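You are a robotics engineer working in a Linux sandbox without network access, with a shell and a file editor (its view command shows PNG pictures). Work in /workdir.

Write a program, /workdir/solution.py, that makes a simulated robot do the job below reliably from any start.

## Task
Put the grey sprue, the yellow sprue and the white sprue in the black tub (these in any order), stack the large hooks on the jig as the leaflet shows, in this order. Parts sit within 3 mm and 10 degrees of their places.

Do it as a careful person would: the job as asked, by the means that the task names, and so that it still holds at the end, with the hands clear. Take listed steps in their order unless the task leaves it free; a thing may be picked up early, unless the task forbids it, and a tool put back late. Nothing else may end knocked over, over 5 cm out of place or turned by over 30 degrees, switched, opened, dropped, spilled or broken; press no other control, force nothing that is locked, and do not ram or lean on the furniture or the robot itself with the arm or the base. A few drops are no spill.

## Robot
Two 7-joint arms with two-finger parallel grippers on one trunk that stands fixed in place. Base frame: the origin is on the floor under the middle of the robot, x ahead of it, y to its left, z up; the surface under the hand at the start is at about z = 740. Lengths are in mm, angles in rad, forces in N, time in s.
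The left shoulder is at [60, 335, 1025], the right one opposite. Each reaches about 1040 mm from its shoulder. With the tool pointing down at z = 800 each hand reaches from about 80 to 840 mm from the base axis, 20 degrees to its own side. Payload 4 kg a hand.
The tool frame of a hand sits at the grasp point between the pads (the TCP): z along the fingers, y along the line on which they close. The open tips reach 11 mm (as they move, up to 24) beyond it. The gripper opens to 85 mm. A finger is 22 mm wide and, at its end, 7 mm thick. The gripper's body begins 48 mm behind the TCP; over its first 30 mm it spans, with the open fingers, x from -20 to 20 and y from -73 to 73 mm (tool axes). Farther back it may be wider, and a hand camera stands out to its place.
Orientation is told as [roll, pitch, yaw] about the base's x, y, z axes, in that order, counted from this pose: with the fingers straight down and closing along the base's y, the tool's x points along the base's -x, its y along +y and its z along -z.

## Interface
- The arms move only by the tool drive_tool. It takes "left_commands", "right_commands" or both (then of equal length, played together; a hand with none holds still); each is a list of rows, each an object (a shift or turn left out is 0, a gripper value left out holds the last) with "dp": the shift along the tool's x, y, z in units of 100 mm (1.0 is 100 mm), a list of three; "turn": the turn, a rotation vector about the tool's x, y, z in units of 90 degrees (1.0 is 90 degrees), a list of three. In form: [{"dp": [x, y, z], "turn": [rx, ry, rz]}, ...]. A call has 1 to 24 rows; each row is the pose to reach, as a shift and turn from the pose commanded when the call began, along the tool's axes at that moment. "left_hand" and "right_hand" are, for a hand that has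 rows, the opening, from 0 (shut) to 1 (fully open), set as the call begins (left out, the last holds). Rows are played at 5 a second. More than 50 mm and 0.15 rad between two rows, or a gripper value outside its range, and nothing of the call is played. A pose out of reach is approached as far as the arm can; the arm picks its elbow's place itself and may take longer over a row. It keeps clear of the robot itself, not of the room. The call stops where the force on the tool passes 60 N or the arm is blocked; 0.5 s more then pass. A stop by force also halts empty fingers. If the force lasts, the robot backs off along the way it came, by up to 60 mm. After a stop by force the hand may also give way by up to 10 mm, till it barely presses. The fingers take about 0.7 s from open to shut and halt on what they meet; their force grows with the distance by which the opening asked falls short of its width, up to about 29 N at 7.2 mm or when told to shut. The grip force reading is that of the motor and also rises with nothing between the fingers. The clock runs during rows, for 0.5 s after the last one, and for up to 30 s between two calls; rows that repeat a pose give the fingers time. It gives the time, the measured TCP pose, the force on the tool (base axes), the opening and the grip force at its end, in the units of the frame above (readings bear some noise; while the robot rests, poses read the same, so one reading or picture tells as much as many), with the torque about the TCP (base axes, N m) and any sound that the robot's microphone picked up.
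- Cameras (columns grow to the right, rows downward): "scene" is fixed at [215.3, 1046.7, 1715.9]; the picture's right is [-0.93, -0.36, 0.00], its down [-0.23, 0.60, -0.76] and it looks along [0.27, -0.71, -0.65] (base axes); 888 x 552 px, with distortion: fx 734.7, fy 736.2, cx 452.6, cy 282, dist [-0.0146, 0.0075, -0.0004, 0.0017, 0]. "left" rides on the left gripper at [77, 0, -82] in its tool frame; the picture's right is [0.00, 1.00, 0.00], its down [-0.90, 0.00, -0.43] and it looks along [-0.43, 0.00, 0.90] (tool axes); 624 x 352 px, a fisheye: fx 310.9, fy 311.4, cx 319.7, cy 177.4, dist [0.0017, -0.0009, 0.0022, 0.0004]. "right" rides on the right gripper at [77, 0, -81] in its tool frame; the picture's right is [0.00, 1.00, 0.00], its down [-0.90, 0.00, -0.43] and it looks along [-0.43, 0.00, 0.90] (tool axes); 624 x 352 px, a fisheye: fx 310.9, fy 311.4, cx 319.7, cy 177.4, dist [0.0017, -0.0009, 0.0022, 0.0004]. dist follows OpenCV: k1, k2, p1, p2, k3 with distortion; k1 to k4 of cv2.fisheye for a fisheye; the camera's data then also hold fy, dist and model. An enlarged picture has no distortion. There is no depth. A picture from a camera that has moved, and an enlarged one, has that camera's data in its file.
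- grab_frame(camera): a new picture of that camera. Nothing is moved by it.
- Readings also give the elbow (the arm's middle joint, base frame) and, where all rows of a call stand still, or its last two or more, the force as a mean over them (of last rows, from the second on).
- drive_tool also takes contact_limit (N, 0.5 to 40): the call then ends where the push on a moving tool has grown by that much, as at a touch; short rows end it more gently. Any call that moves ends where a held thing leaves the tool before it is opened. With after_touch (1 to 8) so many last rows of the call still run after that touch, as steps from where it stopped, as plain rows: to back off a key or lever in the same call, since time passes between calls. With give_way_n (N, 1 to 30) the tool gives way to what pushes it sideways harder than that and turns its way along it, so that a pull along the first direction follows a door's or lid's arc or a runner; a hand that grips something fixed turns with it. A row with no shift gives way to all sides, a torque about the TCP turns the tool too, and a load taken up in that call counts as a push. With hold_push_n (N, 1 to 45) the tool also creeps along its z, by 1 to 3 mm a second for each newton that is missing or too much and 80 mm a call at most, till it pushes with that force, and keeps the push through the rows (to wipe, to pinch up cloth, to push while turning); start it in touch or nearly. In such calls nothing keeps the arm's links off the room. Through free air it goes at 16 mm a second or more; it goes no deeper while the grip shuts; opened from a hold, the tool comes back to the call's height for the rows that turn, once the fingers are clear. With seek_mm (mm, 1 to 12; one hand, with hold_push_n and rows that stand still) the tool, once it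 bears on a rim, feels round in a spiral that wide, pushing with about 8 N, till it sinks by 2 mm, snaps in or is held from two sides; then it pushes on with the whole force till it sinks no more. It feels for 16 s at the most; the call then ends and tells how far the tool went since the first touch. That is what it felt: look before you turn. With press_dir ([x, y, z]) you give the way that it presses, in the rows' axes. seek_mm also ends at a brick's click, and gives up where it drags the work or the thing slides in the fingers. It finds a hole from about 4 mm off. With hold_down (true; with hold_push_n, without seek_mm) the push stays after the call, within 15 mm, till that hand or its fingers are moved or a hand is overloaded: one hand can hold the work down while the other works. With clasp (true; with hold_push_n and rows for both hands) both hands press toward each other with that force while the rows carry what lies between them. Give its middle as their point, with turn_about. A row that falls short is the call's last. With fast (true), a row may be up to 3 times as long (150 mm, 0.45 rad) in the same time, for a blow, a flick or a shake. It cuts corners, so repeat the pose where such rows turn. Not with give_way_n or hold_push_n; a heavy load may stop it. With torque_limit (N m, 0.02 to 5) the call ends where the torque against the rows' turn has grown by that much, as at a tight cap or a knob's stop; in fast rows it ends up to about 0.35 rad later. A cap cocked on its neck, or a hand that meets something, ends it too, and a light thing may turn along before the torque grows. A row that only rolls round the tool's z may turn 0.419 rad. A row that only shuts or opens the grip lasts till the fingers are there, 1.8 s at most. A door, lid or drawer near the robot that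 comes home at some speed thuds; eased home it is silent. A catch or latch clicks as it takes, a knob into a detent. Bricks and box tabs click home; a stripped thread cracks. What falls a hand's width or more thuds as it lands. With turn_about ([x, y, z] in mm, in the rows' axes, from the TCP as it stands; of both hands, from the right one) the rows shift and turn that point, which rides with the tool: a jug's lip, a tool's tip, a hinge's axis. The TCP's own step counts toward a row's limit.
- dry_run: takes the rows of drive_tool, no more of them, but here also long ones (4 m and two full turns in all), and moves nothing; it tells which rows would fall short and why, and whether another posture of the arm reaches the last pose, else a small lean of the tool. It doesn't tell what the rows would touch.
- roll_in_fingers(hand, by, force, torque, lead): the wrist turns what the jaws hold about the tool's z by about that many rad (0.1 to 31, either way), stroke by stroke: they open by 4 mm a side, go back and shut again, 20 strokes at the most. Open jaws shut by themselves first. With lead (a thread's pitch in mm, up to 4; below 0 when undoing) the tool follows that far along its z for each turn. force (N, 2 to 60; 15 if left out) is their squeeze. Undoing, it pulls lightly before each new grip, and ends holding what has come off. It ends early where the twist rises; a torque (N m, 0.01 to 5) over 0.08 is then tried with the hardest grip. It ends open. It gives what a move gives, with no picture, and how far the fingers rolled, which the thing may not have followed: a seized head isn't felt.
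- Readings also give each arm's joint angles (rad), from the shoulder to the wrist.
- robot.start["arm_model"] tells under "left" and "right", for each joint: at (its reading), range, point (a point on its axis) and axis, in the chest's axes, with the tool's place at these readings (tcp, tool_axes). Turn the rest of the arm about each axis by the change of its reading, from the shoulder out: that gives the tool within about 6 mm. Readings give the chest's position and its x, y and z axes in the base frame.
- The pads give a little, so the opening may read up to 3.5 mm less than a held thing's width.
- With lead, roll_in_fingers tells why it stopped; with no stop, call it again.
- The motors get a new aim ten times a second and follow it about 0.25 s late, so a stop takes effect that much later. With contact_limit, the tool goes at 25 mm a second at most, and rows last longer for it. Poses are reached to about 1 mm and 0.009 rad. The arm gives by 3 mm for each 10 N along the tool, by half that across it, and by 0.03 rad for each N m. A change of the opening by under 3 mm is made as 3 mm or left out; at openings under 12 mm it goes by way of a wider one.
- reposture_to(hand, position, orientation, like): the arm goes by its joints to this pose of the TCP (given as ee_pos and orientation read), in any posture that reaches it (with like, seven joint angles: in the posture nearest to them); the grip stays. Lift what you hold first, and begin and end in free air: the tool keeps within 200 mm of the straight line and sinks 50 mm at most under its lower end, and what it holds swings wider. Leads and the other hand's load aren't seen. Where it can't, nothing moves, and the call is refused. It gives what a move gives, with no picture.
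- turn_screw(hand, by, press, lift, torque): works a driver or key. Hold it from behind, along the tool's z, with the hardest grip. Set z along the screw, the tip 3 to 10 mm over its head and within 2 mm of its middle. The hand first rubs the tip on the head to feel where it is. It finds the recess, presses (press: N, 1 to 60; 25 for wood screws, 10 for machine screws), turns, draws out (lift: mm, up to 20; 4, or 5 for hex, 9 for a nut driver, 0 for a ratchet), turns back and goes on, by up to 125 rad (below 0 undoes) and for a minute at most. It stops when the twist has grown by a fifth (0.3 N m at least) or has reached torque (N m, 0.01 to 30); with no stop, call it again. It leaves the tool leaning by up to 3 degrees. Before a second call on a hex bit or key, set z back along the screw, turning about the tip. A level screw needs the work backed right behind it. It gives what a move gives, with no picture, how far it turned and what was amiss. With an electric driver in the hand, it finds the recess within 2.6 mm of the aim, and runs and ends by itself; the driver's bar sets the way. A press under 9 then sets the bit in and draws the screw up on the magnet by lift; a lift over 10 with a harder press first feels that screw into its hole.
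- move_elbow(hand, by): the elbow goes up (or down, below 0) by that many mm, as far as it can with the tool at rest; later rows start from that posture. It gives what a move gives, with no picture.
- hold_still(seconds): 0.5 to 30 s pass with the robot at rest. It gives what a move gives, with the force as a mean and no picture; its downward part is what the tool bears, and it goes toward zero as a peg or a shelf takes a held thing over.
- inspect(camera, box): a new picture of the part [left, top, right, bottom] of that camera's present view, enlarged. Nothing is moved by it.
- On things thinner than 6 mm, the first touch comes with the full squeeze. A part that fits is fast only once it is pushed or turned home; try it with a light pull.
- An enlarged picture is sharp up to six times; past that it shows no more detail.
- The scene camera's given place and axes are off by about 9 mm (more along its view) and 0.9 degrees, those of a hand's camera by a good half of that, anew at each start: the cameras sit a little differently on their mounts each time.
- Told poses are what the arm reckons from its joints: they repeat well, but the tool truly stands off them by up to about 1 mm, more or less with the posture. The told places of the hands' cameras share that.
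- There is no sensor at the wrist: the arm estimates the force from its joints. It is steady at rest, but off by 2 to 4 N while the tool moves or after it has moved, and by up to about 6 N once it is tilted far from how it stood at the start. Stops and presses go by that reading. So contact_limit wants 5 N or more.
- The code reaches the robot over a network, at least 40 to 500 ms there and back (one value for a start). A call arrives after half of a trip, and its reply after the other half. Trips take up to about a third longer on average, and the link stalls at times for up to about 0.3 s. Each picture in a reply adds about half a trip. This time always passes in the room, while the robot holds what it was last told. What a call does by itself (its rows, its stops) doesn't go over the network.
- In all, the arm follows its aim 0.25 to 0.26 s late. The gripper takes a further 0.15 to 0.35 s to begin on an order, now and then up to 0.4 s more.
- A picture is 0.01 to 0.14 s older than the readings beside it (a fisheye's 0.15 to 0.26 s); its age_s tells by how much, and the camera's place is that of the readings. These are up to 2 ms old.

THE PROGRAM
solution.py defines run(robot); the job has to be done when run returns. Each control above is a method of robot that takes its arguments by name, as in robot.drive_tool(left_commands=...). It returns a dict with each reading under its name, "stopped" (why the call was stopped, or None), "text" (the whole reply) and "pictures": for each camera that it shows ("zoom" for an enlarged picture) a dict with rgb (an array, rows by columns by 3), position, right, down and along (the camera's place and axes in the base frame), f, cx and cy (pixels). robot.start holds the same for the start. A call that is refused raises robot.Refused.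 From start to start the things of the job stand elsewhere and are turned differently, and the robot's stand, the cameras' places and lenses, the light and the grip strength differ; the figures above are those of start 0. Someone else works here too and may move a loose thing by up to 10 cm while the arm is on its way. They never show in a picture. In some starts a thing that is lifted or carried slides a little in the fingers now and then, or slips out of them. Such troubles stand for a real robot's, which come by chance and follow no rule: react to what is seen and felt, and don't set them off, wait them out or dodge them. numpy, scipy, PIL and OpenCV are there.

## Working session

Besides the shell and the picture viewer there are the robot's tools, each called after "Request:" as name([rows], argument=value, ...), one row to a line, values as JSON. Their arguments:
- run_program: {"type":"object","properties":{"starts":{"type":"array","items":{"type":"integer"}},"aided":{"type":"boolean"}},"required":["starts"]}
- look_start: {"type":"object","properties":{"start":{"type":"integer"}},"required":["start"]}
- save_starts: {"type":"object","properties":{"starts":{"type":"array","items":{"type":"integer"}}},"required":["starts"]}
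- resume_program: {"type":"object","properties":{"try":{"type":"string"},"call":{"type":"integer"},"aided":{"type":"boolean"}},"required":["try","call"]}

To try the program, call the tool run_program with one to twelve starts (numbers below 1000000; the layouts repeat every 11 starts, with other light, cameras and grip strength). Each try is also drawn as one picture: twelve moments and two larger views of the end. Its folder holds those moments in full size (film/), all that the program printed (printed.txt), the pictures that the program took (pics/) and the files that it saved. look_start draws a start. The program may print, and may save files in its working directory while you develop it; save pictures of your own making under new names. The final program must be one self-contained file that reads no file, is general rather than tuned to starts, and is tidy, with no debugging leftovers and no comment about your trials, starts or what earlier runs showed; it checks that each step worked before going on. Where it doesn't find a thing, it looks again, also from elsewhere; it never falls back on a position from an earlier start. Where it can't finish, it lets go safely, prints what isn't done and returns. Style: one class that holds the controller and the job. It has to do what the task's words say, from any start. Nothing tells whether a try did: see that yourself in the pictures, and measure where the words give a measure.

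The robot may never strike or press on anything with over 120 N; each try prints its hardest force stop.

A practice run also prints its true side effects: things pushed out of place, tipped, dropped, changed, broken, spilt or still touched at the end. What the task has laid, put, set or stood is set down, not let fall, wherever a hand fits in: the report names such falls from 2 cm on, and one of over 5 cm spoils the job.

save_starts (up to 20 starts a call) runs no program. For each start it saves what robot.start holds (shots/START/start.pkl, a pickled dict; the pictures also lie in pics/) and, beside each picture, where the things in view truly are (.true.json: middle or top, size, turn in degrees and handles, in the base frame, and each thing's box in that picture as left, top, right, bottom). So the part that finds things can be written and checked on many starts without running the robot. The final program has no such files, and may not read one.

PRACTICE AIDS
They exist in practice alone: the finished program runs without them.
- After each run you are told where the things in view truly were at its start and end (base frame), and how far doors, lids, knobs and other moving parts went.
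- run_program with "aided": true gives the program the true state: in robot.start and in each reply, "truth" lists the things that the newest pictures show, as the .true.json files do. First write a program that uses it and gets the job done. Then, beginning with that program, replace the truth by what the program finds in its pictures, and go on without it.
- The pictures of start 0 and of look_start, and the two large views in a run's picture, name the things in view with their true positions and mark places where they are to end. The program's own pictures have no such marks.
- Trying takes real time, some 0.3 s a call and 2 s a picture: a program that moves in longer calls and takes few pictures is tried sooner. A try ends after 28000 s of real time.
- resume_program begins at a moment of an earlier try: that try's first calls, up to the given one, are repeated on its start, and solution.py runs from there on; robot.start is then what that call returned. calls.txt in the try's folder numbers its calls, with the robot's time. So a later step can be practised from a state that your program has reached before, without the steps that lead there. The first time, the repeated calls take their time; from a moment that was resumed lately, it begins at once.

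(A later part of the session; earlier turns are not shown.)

View /tmp/m0.png

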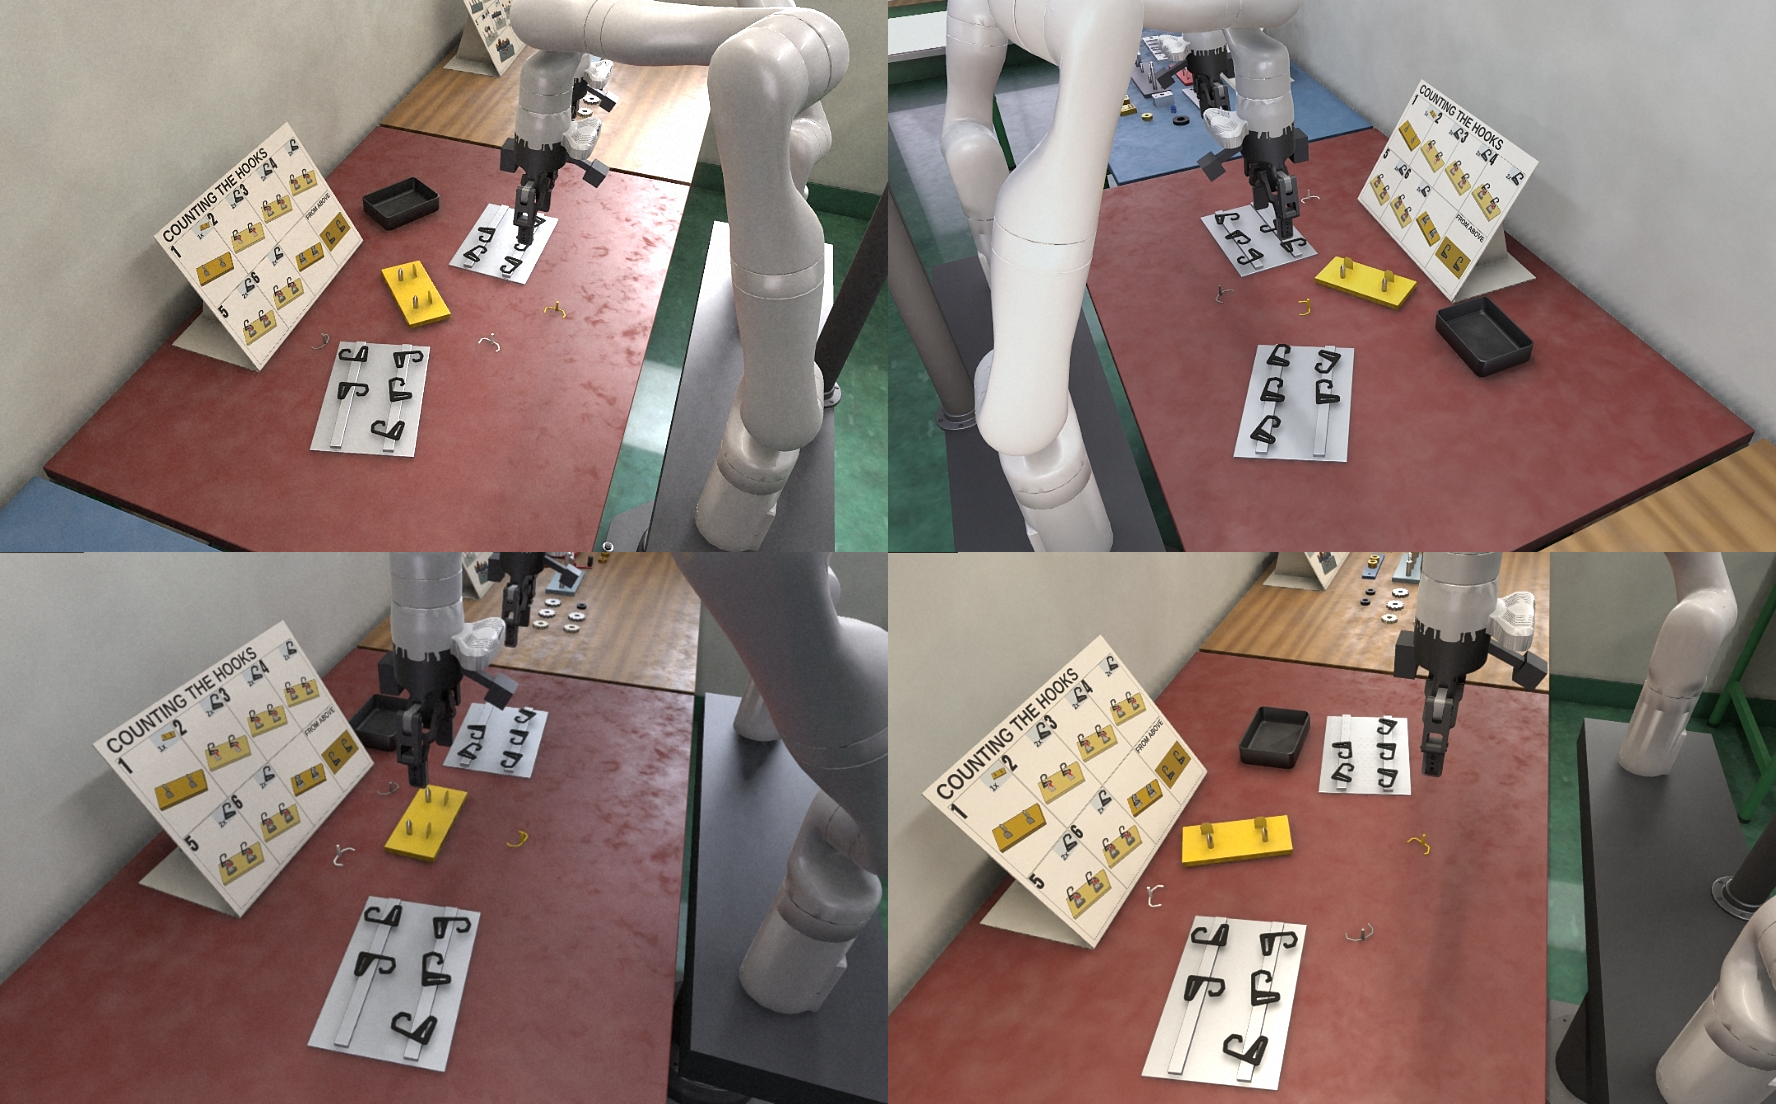

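View /tmp/m1.png

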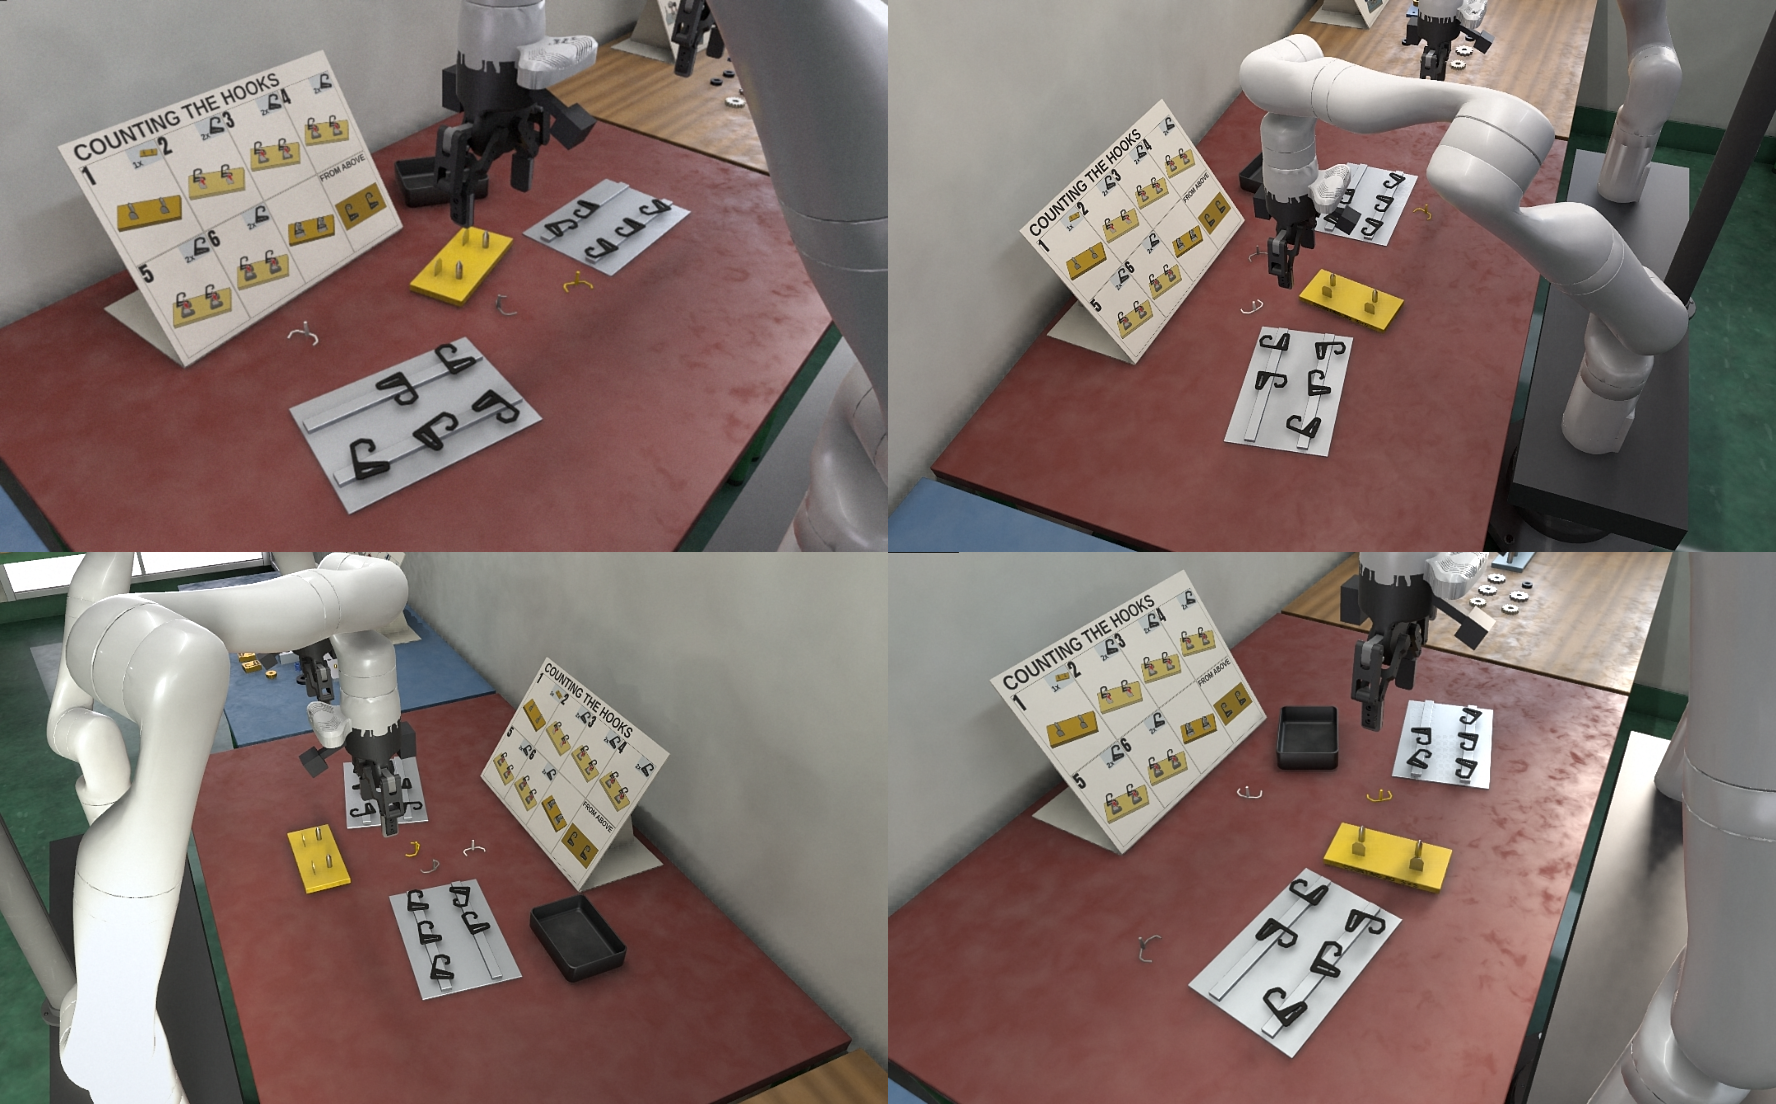

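View /tmp/m2.png

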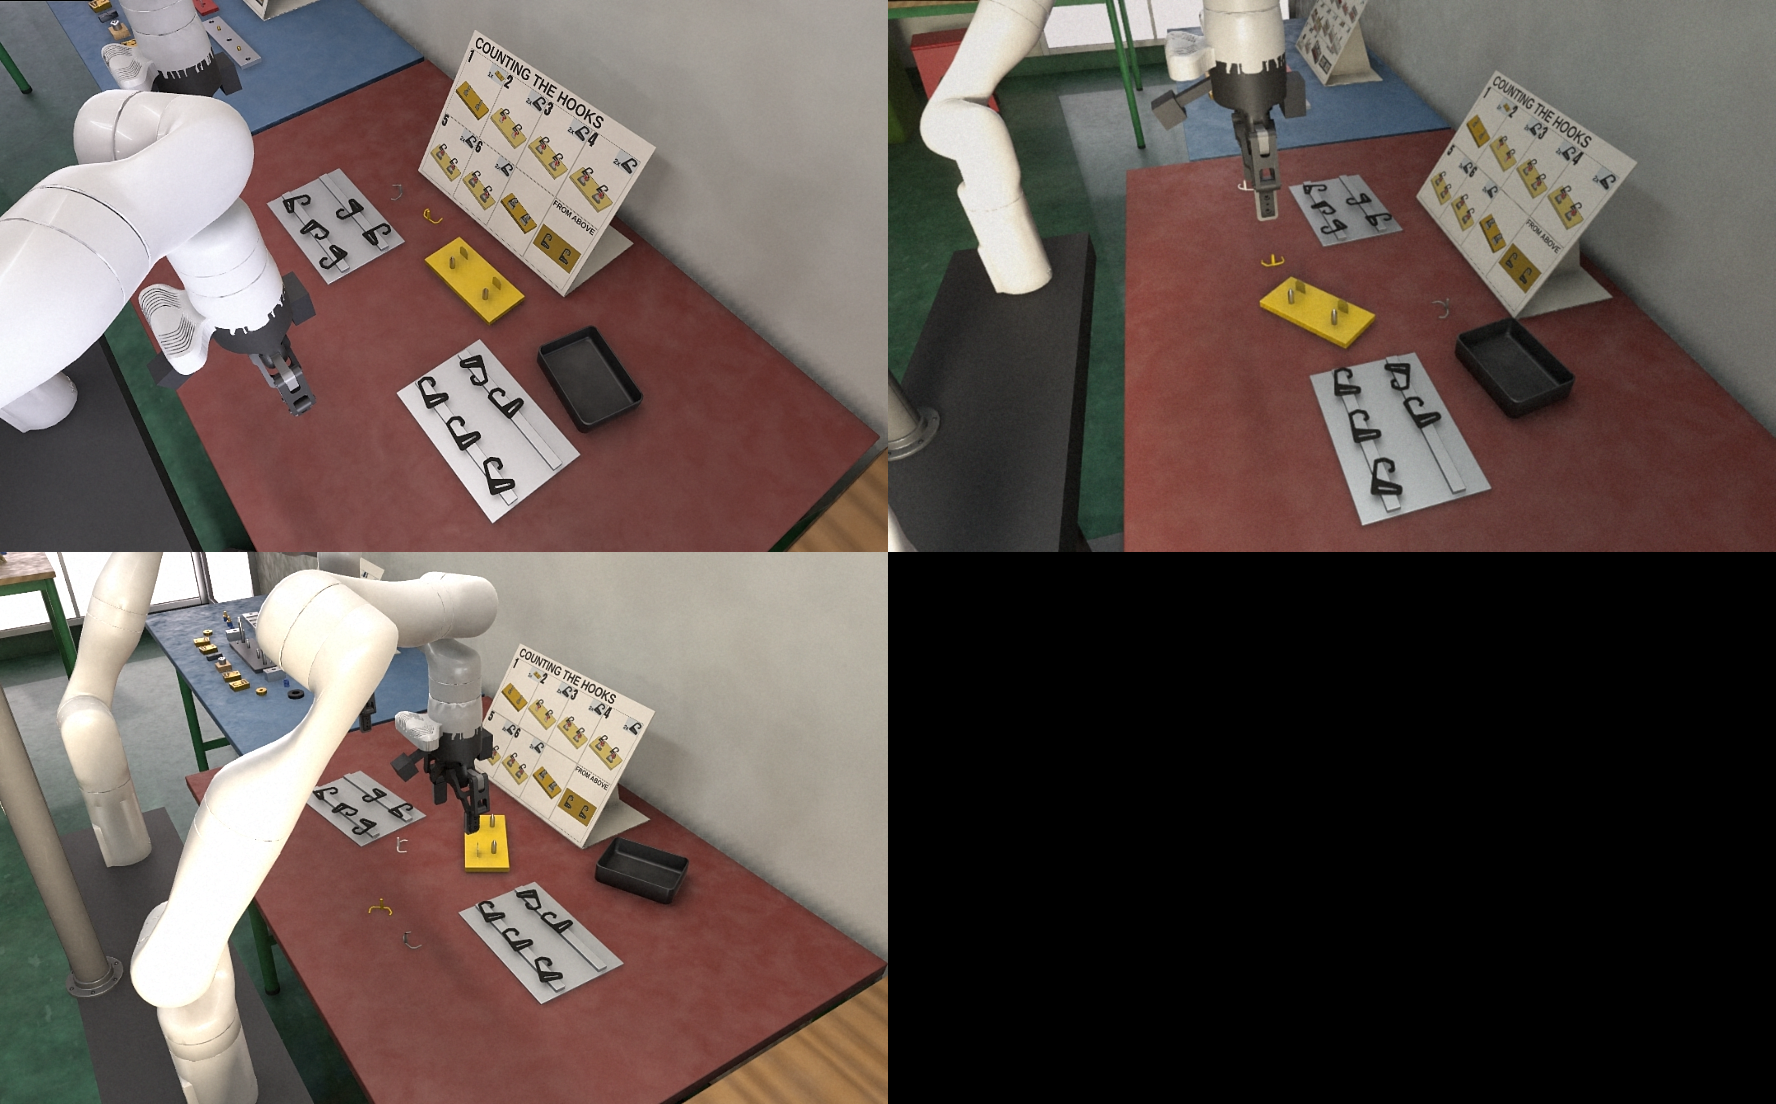

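```bash
cd /workdir; cat > solution.py <<'EOF'
def run(robot):
    for box in ([50,40,410,375],[80,130,240,250],[170,90,330,230],[140,220,300,340],[270,150,410,260],[400,210,530,315],[330,420,410,490],[275,305,330,355],[380,145,500,220]):
        r = robot.inspect(camera="scene", box=box)
        print(r["text"], {k:(v if k!='rgb' else v.shape) for k,v in r["pictures"]["zoom"].items()})
    print(r.keys())
    print(r.get("truth"))
EOF
```

```text
(no output)
```

Request:
run_program(starts=[4], aided=true)

```text
start 4: the program ran to its end; ended at 2 s after 9 calls; force stops 0; side effects: none; picture: runs/002_start4/film.png
truly, at the start (base frame, mm): grey sprue middle [546.0, 138.0, 751.0], turned -29.0 degrees; black tub top [837.0, -50.0, 744.0], turned -124.0 degrees; yellow sprue middle [493.0, 30.0, 751.0], turned -126.0 degrees; white sprue middle [706.0, 370.0, 751.0], turned -158.0 degrees; counting jig middle [651.0, 105.0, 762.0], turned 104.0 degrees; large hook middle [487.0, 456.0, 753.0], turned -121.0 degrees; large hook middle [454.0, 377.0, 753.0], turned 177.0 degrees; large hook middle [426.0, 309.0, 753.0], turned 86.0 degrees; large hook middle [522.0, 273.0, 753.0], turned -107.0 degrees; large hook middle [534.0, 365.0, 753.0], turned 73.0 degrees; large hook middle [515.0, -59.0, 753.0], turned -14.0 degrees; large hook middle [513.0, -141.0, 753.0], turned -7.0 degrees; large hook middle [512.0, -226.0, 753.0], turned -23.0 degrees; large hook middle [589.0, -73.0, 753.0], turned 157.0 degrees; large hook middle [597.0, -143.0, 753.0], turned 6.0 degrees; cooling board middle [499.0, 372.0, 746.0], turned -107.0 degrees
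truly, at the end (base frame, mm): grey sprue middle [546.0, 138.0, 751.0], turned -29.0 degrees; black tub top [837.0, -50.0, 744.0], turned -124.0 degrees; yellow sprue middle [493.0, 30.0, 751.0], turned -126.0 degrees; white sprue middle [706.0, 370.0, 751.0], turned -158.0 degrees; counting jig middle [651.0, 105.0, 762.0], turned 104.0 degrees; large hook middle [487.0, 456.0, 753.0], turned -121.0 degrees; large hook middle [454.0, 377.0, 753.0], turned 177.0 degrees; large hook middle [426.0, 309.0, 753.0], turned 86.0 degrees; large hook middle [522.0, 273.0, 753.0], turned -107.0 degrees; large hook middle [534.0, 365.0, 753.0], turned 73.0 degrees; large hook middle [515.0, -59.0, 753.0], turned -14.0 degrees; large hook middle [513.0, -141.0, 753.0], turned -7.0 degrees; large hook middle [512.0, -226.0, 753.0], turned -23.0 degrees; large hook middle [589.0, -73.0, 753.0], turned 157.0 degrees; large hook middle [597.0, -143.0, 753.0], turned 6.0 degrees; cooling board middle [499.0, 372.0, 746.0], turned -107.0 degrees
array([-0.7564, -0.6542,  0.    ]), 'down': array([-0.3933,  0.4548, -0.799 ]), 'along': array([ 0.5227, -0.6044, -0.6013]), 'f': 5153.4, 'cx': 536.7, 'cy': 1003.2, 'age_s': 0.113, 'rgb': (549, 888, 3)}
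dict_keys(['stopped', 'text', '7.33 times; it has an f, cx and cy of its own', 'truth', 'pictures'])
[{'name': 'grey sprue', 'centre': [546.0, 138.0, 751.0], 'size': [45.0, 24.0, 22.0], 'yaw': -29.0, 'tilt': 0, 'foot_top_z': [740.0, 762.0]}, {'name': 'black tub', 'top': [837.0, -50.0, 744.0], 'size': [144.0, 104.0], 'yaw': -124.0}, {'name': 'yellow sprue', 'centre': [493.0, 30.0, 751.0], 'size': [43.0, 21.0, 22.0], 'yaw': -126.0, 'tilt': 0, 'foot_top_z': [740.0, 762.0]}, {'name': 'white sprue', 'centre': [706.0, 370.0, 751.0], 'size': [44.0, 22.0, 22.0], 'yaw': -158.0, 'tilt': 0, 'foot_top_z': [740.0, 762.0]}, {'name': 'counting jig', 'centre': [651.0, 105.0, 762.0], 'size': [180.0, 85.0, 44.0], 'yaw': 104.0, 'tilt': 0, 'foot_top_z': [740.0, 784.0]}, {'name': 'large hook', 'centre': [487.0, 456.0, 753.0], 'size': [39.0, 55.0, 3.0], 'yaw': -121.0, 'tilt': 0, 'foot_top_z': [752.0, 755.0]}, {'name': 'large hook', 'centre': [454.0, 377.0, 753.0], 'size': [39.0, 55.0, 3.0], 'yaw': 177.0, 'tilt': 0, 'foot_top_z': [752.0, 755.0]}, {'name': 'large hook', 'centre': [426.0, 309.0, 753.0], 'size': [39.0, 55.0, 3.0], 'yaw': 86.0, 'tilt': 0, 'foot_top_z': [752.0, 755.0]}, {'name': 'large hook', 'centre': [522.0, 273.0, 753.0], 'size': [39.0, 55.0, 3.0], 'yaw': -107.0, 'tilt': 0, 'foot_top_z': [752.0, 755.0]}, {'name': 'large hook', 'centre': [534.0, 365.0, 753.0], 'size': [39.0, 55.0, 3.0], 'yaw': 73.0, 'tilt': 0, 'foot_top_z': [752.0, 755.0]}, {'name': 'large hook', 'centre': [515.0, -59.0, 753.0], 'size': [39.0, 55.0, 3.0], 'yaw': -14.0, 'tilt': 0, 'foot_top_z': [752.0, 755.0]}, {'name': 'large hook', 'centre': [513.0, -141.0, 753.0], 'size': [39.0, 55.0, 3.0], 'yaw': -7.0, 'tilt': 0, 'foot_top_z': [752.0, 755.0]}, {'name': 'large hook', 'centre': [512.0, -226.0, 753.0], 'size': [39.0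, 55.0, 3.0], 'yaw': -23.0, 'tilt': 0, 'foot_top_z': [752.0, 755.0]}, {'name': 'large hook', 'centre': [589.0, -73.0, 753.0], 'size': [39.0, 55.0, 3.0], 'yaw': 157.0, 'tilt': 0, 'foot_top_z': [752.0, 755.0]}, {'name': 'large hook', 'centre': [597.0, -143.0, 753.0], 'size': [39.0, 55.0, 3.0], 'yaw': 6.0, 'tilt': 0, 'foot_top_z': [752.0, 755.0]}, {'name': 'cooling board', 'centre': [499.0, 372.0, 746.0], 'size': [250.0, 170.0, 12.0], 'yaw': -107.0, 'tilt': 0, 'foot_top_z': [740.0, 752.0]}]
```

```bash
cd /workdir; ls -R runs/002_start4 | head -50; cat runs/002_start4/calls.txt; cat runs/002_start4/printed.txt | head -20; python3 -c "
import cv2,glob,numpy as np
fs=sorted(glob.glob('runs/002_start4/pics/*zoom*.png'));print(fs)
ims=[cv2.imread(f) for f in fs]
def pad(i):
    o=np.zeros((700,900,3),np.uint8); i=i[:700,:900]; o[:i.shape[0],:i.shape[1]]=i; return o
print([i.shape for i in ims])
ims=[pad(i) for i in ims]
cv2.imwrite('/tmp/a.png',np.vstack([np.hstack(ims[1:3]),np.hstack(ims[3:5])]))
cv2.imwrite('/tmp/b.png',np.vstack([np.hstack(ims[5:7]),np.hstack(ims[7:9])]))
"
```

```text
runs/002_start4:
calls.txt
film
film.png
pics
printed.txt
solution.py

runs/002_start4/film:
00_0s.png
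01_0s.png
02_0s.png
03_0s.png
04_0s.png
05_0s.png
06_2s.png
07_2s.png
08_2s.png
09_2s.png
10_2s.png
11_2s.png

runs/002_start4/pics:
000_left.json
000_left.png
000_right.json
000_right.png
000_scene.json
000_scene.png
001_zoom.json
001_zoom.png
002_zoom.json
002_zoom.png
003_zoom.json
003_zoom.png
004_zoom.json
004_zoom.png
005_zoom.json
005_zoom.png
006_zoom.json
006_zoom.png
007_zoom.json
007_zoom.png
008_zoom.json
008_zoom.png
009_zoom.json
009_zoom.png
1 0.1 s inspect
2 0.3 s inspect
3 0.5 s inspect
4 0.8 s inspect
5 1.0 s inspect
6 1.2 s inspect
7 1.4 s inspect
8 1.6 s inspect
9 1.9 s inspect
1.63 times; it has an f, cx and cy of its own {'position': array([ 104.7,  763.2, 1360.6]), 'right': array([-0.7564, -0.6542,  0.    ]), 'down': array([-0.3933,  0.4548, -0.799 ]), 'along': array([ 0.5227, -0.6044, -0.6013]), 'f': 1147.1, 'cx': 747.9, 'cy': 396.6, 'age_s': 0.08, 'rgb': (549, 888, 3)}
4.56 times; it has an f, cx and cy of its own {'position': array([ 104.7,  763.2, 1360.6]), 'right': array([-0.7564, -0.6542,  0.    ]), 'down': array([-0.3933,  0.4548, -0.799 ]), 'along': array([ 0.5227, -0.6044, -0.6013]), 'f': 3204.1, 'cx': 1785.3, 'cy': 695.1, 'age_s': 0.091, 'rgb': (549, 888, 3)}
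3.91 times; it has an f, cx and cy of its own {'position': array([ 104.7,  763.2, 1360.6]), 'right': array([-0.7564, -0.6542,  0.    ]), 'down': array([-0.3933,  0.4548, -0.799 ]), 'along': array([ 0.5227, -0.6044, -0.6013]), 'f': 2749.1, 'cx': 1239.8, 'cy': 752.5, 'age_s': 0.111, 'rgb': (549, 888, 3)}
4.57 times; it has an f, cx and cy of its own {'position': array([ 104.7,  763.2, 1360.6]), 'right': array([-0.7564, -0.6542,  0.    ]), 'down': array([-0.3933,  0.4548, -0.799 ]), 'along': array([ 0.5227, -0.6044, -0.6013]), 'f': 3210.7, 'cx': 1511.1, 'cy': 283.5, 'age_s': 0.076, 'rgb': (549, 888, 3)}
4.99 times; it has an f, cx and cy of its own {'position': array([ 104.7,  763.2, 1360.6]), 'right': array([-0.7564, -0.6542,  0.    ]), 'down': array([-0.3933,  0.4548, -0.799 ]), 'along': array([ 0.5227, -0.6044, -0.6013]), 'f': 3506.3, 'cx': 1007.1, 'cy': 658.7, 'age_s': 0.087, 'rgb': (549, 888, 3)}
5.24 times; it has an f, cx and cy of its own {'position': array([ 104.7,  763.2, 1360.6]), 'right': array([-0.7564, -0.6542,  0.    ]), 'down': array([-0.3933,  0.4548, -0.799 ]), 'along': array([ 0.5227, -0.6044, -0.6013]), 'f': 3682.7, 'cx': 379.1, 'cy': 376.5, 'age_s': 0.107, 'rgb': (549, 888, 3)}
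7.82 times; it has an f, cx and cy of its own {'position': array([ 104.7,  763.2, 1360.6]), 'right': array([-0.7564, -0.6542,  0.    ]), 'down': array([-0.3933,  0.4548, -0.799 ]), 'along': array([ 0.5227, -0.6044, -0.6013]), 'f': 5491.7, 'cx': 1091.5, 'cy': -1077.7, 'age_s': 0.052, 'rgb': (549, 888, 3)}
10.98 times; it has an f, cx and cy of its own {'position': array([ 104.7,  763.2, 1360.6]), 'right': array([-0.7564, -0.6542,  0.    ]), 'down': array([-0.3933,  0.4548, -0.799 ]), 'along': array([ 0.5227, -0.6044, -0.6013]), 'f': 7717.4, 'cx': 2096.2, 'cy': -252.6, 'age_s': 0.093, 'rgb': (549, 888, 3)}
7.33 times; it has an f, cx and cy of its own {'position': array([ 104.7,  763.2, 1360.6]), 'right': array([-0.7564, -0.6542,  0.    ]), 'down': array([-0.3933,  0.4548, -0.799 ]), 'along': array([ 0.5227, -0.6044, -0.6013]), 'f': 5153.4, 'cx': 536.7, 'cy': 1003.2, 'age_s': 0.113, 'rgb': (549, 888, 3)}
dict_keys(['stopped', 'text', '7.33 times; it has an f, cx and cy of its own', 'truth', 'pictures'])
[{'name': 'grey sprue', 'centre': [546.0, 138.0, 751.0], 'size': [45.0, 24.0, 22.0], 'yaw': -29.0, 'tilt': 0, 'foot_top_z': [740.0, 762.0]}, {'name': 'black tub', 'top': [837.0, -50.0, 744.0], 'size': [144.0, 104.0], 'yaw': -124.0}, {'name': 'yellow sprue', 'centre': [493.0, 30.0, 751.0], 'size': [43.0, 21.0, 22.0], 'yaw': -126.0, 'tilt': 0, 'foot_top_z': [740.0, 762.0]}, {'name': 'white sprue', 'centre': [706.0, 370.0, 751.0], 'size': [44.0, 22.0, 22.0], 'yaw': -158.0, 'tilt': 0, 'foot_top_z': [740.0, 762.0]}, {'name': 'counting jig', 'centre': [651.0, 105.0, 762.0], 'size': [180.0, 85.0, 44.0], 'yaw': 104.0, 'tilt': 0, 'foot_top_z': [740.0, 784.0]}, {'name': 'large hook', 'centre': [487.0, 456.0, 753.0], 'size': [39.0, 55.0, 3.0], 'yaw': -121.0, 'tilt': 0, 'foot_top_z': [752.0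, 755.0]}, {'name': 'large hook', 'centre': [454.0, 377.0, 753.0], 'size': [39.0, 55.0, 3.0], 'yaw': 177.0, 'tilt': 0, 'foot_top_z': [752.0, 755.0]}, {'name': 'large hook', 'centre': [426.0, 309.0, 753.0], 'size': [39.0, 55.0, 3.0], 'yaw': 86.0, 'tilt': 0, 'foot_top_z': [752.0, 755.0]}, {'name': 'large hook', 'centre': [522.0, 273.0, 753.0], 'size': [39.0, 55.0, 3.0], 'yaw': -107.0, 'tilt': 0, 'foot_top_z': [752.0, 755.0]}, {'name': 'large hook', 'centre': [534.0, 365.0, 753.0], 'size': [39.0, 55.0, 3.0], 'yaw': 73.0, 'tilt': 0, 'foot_top_z': [752.0, 755.0]}, {'name': 'large hook', 'centre': [515.0, -59.0, 753.0], 'size': [39.0, 55.0, 3.0], 'yaw': -14.0, 'tilt': 0, 'foot_top_z': [752.0, 755.0]}, {'name': 'large hook', 'centre': [513.0, -141.0, 753.0], 'size': [39.0, 55.0, 3.0], 'yaw': -7.0, 'tilt': 0, 'foot_top_z': [752.0, 755.0]}, {'name': 'large hook', 'centre': [512.0, -226.0, 753.0], 'size': [39.0, 55.0, 3.0], 'yaw': -23.0, 'tilt': 0, 'foot_top_z': [752.0, 755.0]}, {'name': 'large hook', 'centre': [589.0, -73.0, 753.0], 'size': [39.0, 55.0, 3.0], 'yaw': 157.0, 'tilt': 0, 'foot_top_z': [752.0, 755.0]}, {'name': 'large hook', 'centre': [597.0, -143.0, 753.0], 'size': [39.0, 55.0, 3.0], 'yaw': 6.0, 'tilt': 0, 'foot_top_z': [752.0, 755.0]}, {'name': 'cooling board', 'centre': [499.0, 372.0, 746.0], 'size': [250.0, 170.0, 12.0], 'yaw': -107.0, 'tilt': 0, 'foot_top_z': [740.0, 752.0]}]
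['runs/002_start4/pics/001_zoom.png', 'runs/002_start4/pics/002_zoom.png', 'runs/002_start4/pics/003_zoom.png', 'runs/002_start4/pics/004_zoom.png', 'runs/002_start4/pics/005_zoom.png', 'runs/002_start4/pics/006_zoom.png', 'runs/002_start4/pics/007_zoom.png', 'runs/002_start4/pics/008_zoom.png', 'runs/002_start4/pics/009_zoom.png']
[(549, 888, 3), (549, 888, 3), (549, 888, 3), (549, 888, 3), (549, 888, 3), (549, 888, 3), (549, 888, 3), (549, 888, 3), (549, 888, 3)]
```

View /tmp/a.png

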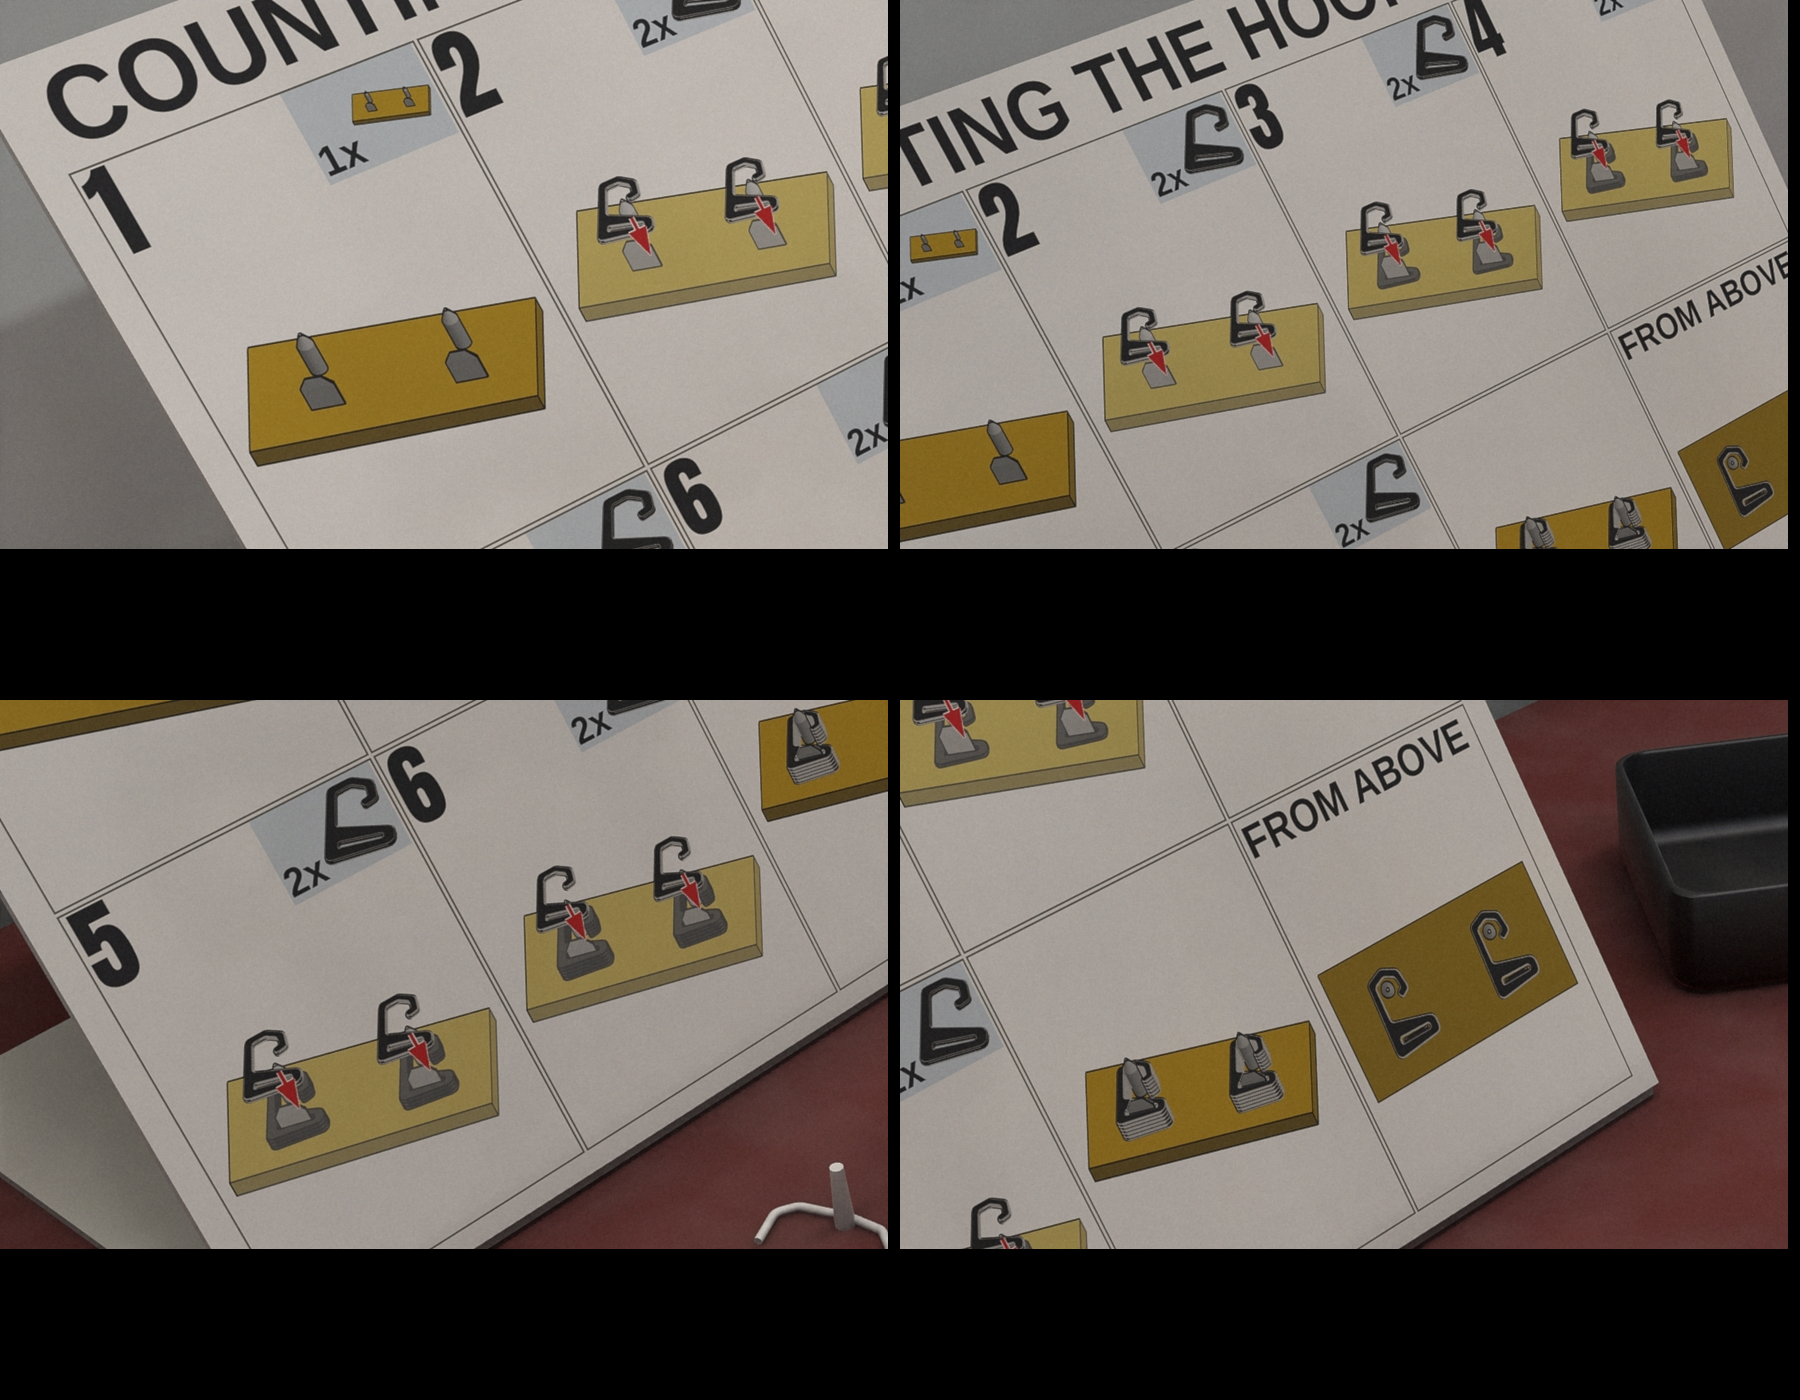

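View /tmp/b.png

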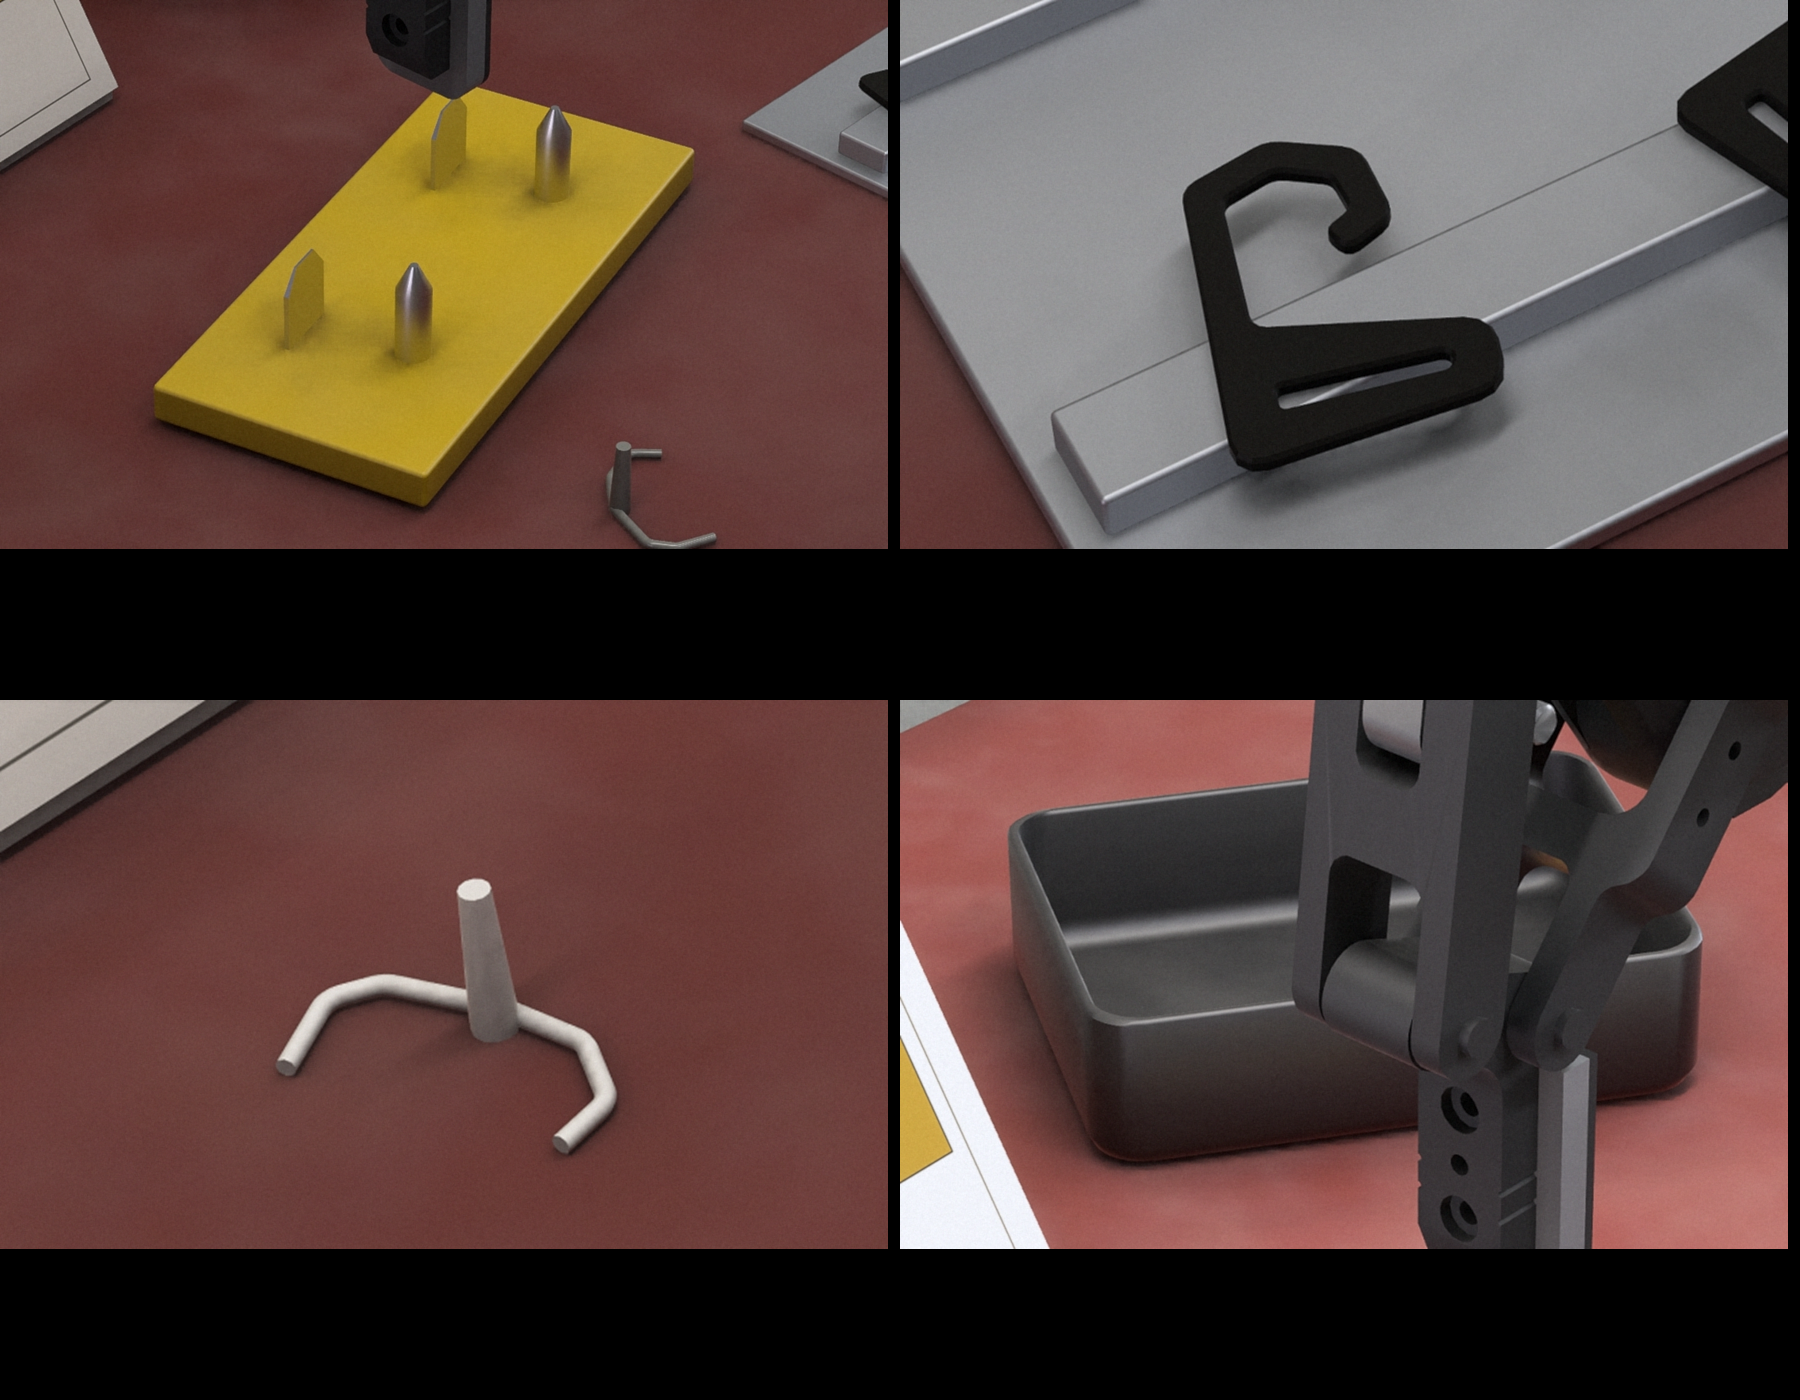

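```bash
mkdir -p /workdir/dev; cd /workdir; cat > dev/base.py <<'EOF'
import numpy as np, pickle, time
from scipy.spatial.transform import Rotation as Rot
R0 = np.diag([-1.0, 1.0, -1.0])
def rot(rpy): return Rot.from_euler("xyz", rpy).as_matrix() @ R0
class B:
    def __init__(s, robot):
        s.r = robot; s.st = dict(robot.start); s.log = []
    def pose(s, h): return np.array(s.st[h+"_ee_pos"]), rot(s.st[h+"_orientation"])
    def rows(s, h, p, R, step=40, ang=0.13):
        p0, Q = s.pose(h)
        d = Q.T @ (np.array(p)-p0); w = Rot.from_matrix(Q.T @ R).as_rotvec()
        n = int(max(1, np.ceil(np.linalg.norm(d)/step), np.ceil(np.linalg.norm(w)/ang)))
        return [{"dp": list(d*k/n/100), "turn": list(w*k/n/(np.pi/2))} for k in range(1, n+1)]
    def go(s, h, p, R, grip=None, step=40, hold=0, **kw):
        rows = s.rows(h, p, R, step)
        rows += [rows[-1]]*hold
        a = {h+"_commands": rows[:24]}
        if grip is not None: a[h+"_hand"] = grip
        r = s.r.drive_tool(**a, **kw); s.st.update(r)
        if len(rows) > 24 and not r["stopped"]: return s.go(h, p, R, grip, step, hold, **kw)
        p1, R1 = s.pose(h)
        print("go", h, np.round(p,1), "err", np.round(p1-p,2), np.round(Rot.from_matrix(R1@R.T).as_rotvec(),4), r["stopped"], r["time_s"], r[h+"_joint angles"], r[h+"_width"], r[h+"_ft_force"])
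        return r
    def rec(s, tag, h, pic):
        s.log.append(dict(tag=tag, hand=h, pic=pic, st={k:v for k,v in s.st.items() if k not in ("pictures","text")}))
    def snap(s, h, tag=""):
        r = s.r.grab_frame(camera=h); s.rec(tag, h, r["pictures"][h]); return r["pictures"][h]
    def zoom(s, h, box, tag=""):
        r = s.r.inspect(camera=h, box=[int(b) for b in box]); s.rec(tag, h, r["pictures"]["zoom"]); return r["pictures"]["zoom"]
    def save(s): pickle.dump(s.log, open("log.pkl", "wb"))
EOF
cat > dev/e1.py <<'EOF'
def run(robot):
    b = B(robot)
    t=time.time()
    r = b.go("left", [600, 300, 950], rot([0,0,0]))
    print(time.time()-t, r.keys(), r["text"], list(r.get("pictures",{}).keys()))
    r = b.go("left", [600, 300, 950], rot([0,0,0]))
    r = b.go("left", [600, 300, 950], rot([0,0,0]))
    t=time.time()
    r = robot.grab_frame(camera="left"); print(time.time()-t, r.keys(), r["text"])
    for box in ([0,0,624,352],[156,88,468,264],[260,140,364,199],[0,0,208,118],[200,200,420,352],[250,50,350,300]):
        t=time.time()
        p = b.zoom("left", box)
        print(time.time()-t, box, {k:(v if k!='rgb' else v.shape) for k,v in p.items()})
    p0,R = b.pose("left")
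    for tgt in ([750,335,765],[780,335,765],[790,335,765],[800,335,765],[850,335,765],[600,-200,765]):
        t=time.time()
        r = robot.dry_run(left_commands=b.rows("left", tgt, R, step=1000))
        print(time.time()-t, tgt, r)
    for a in (1,2,3,-1,-2,-3):
        r = robot.dry_run(left_commands=[{"turn":[0,0,a/(np.pi/2)]}])
        print(a, r)
    b.save()
EOF
cat dev/base.py dev/e1.py > solution.py
```

```text
(no output)
```

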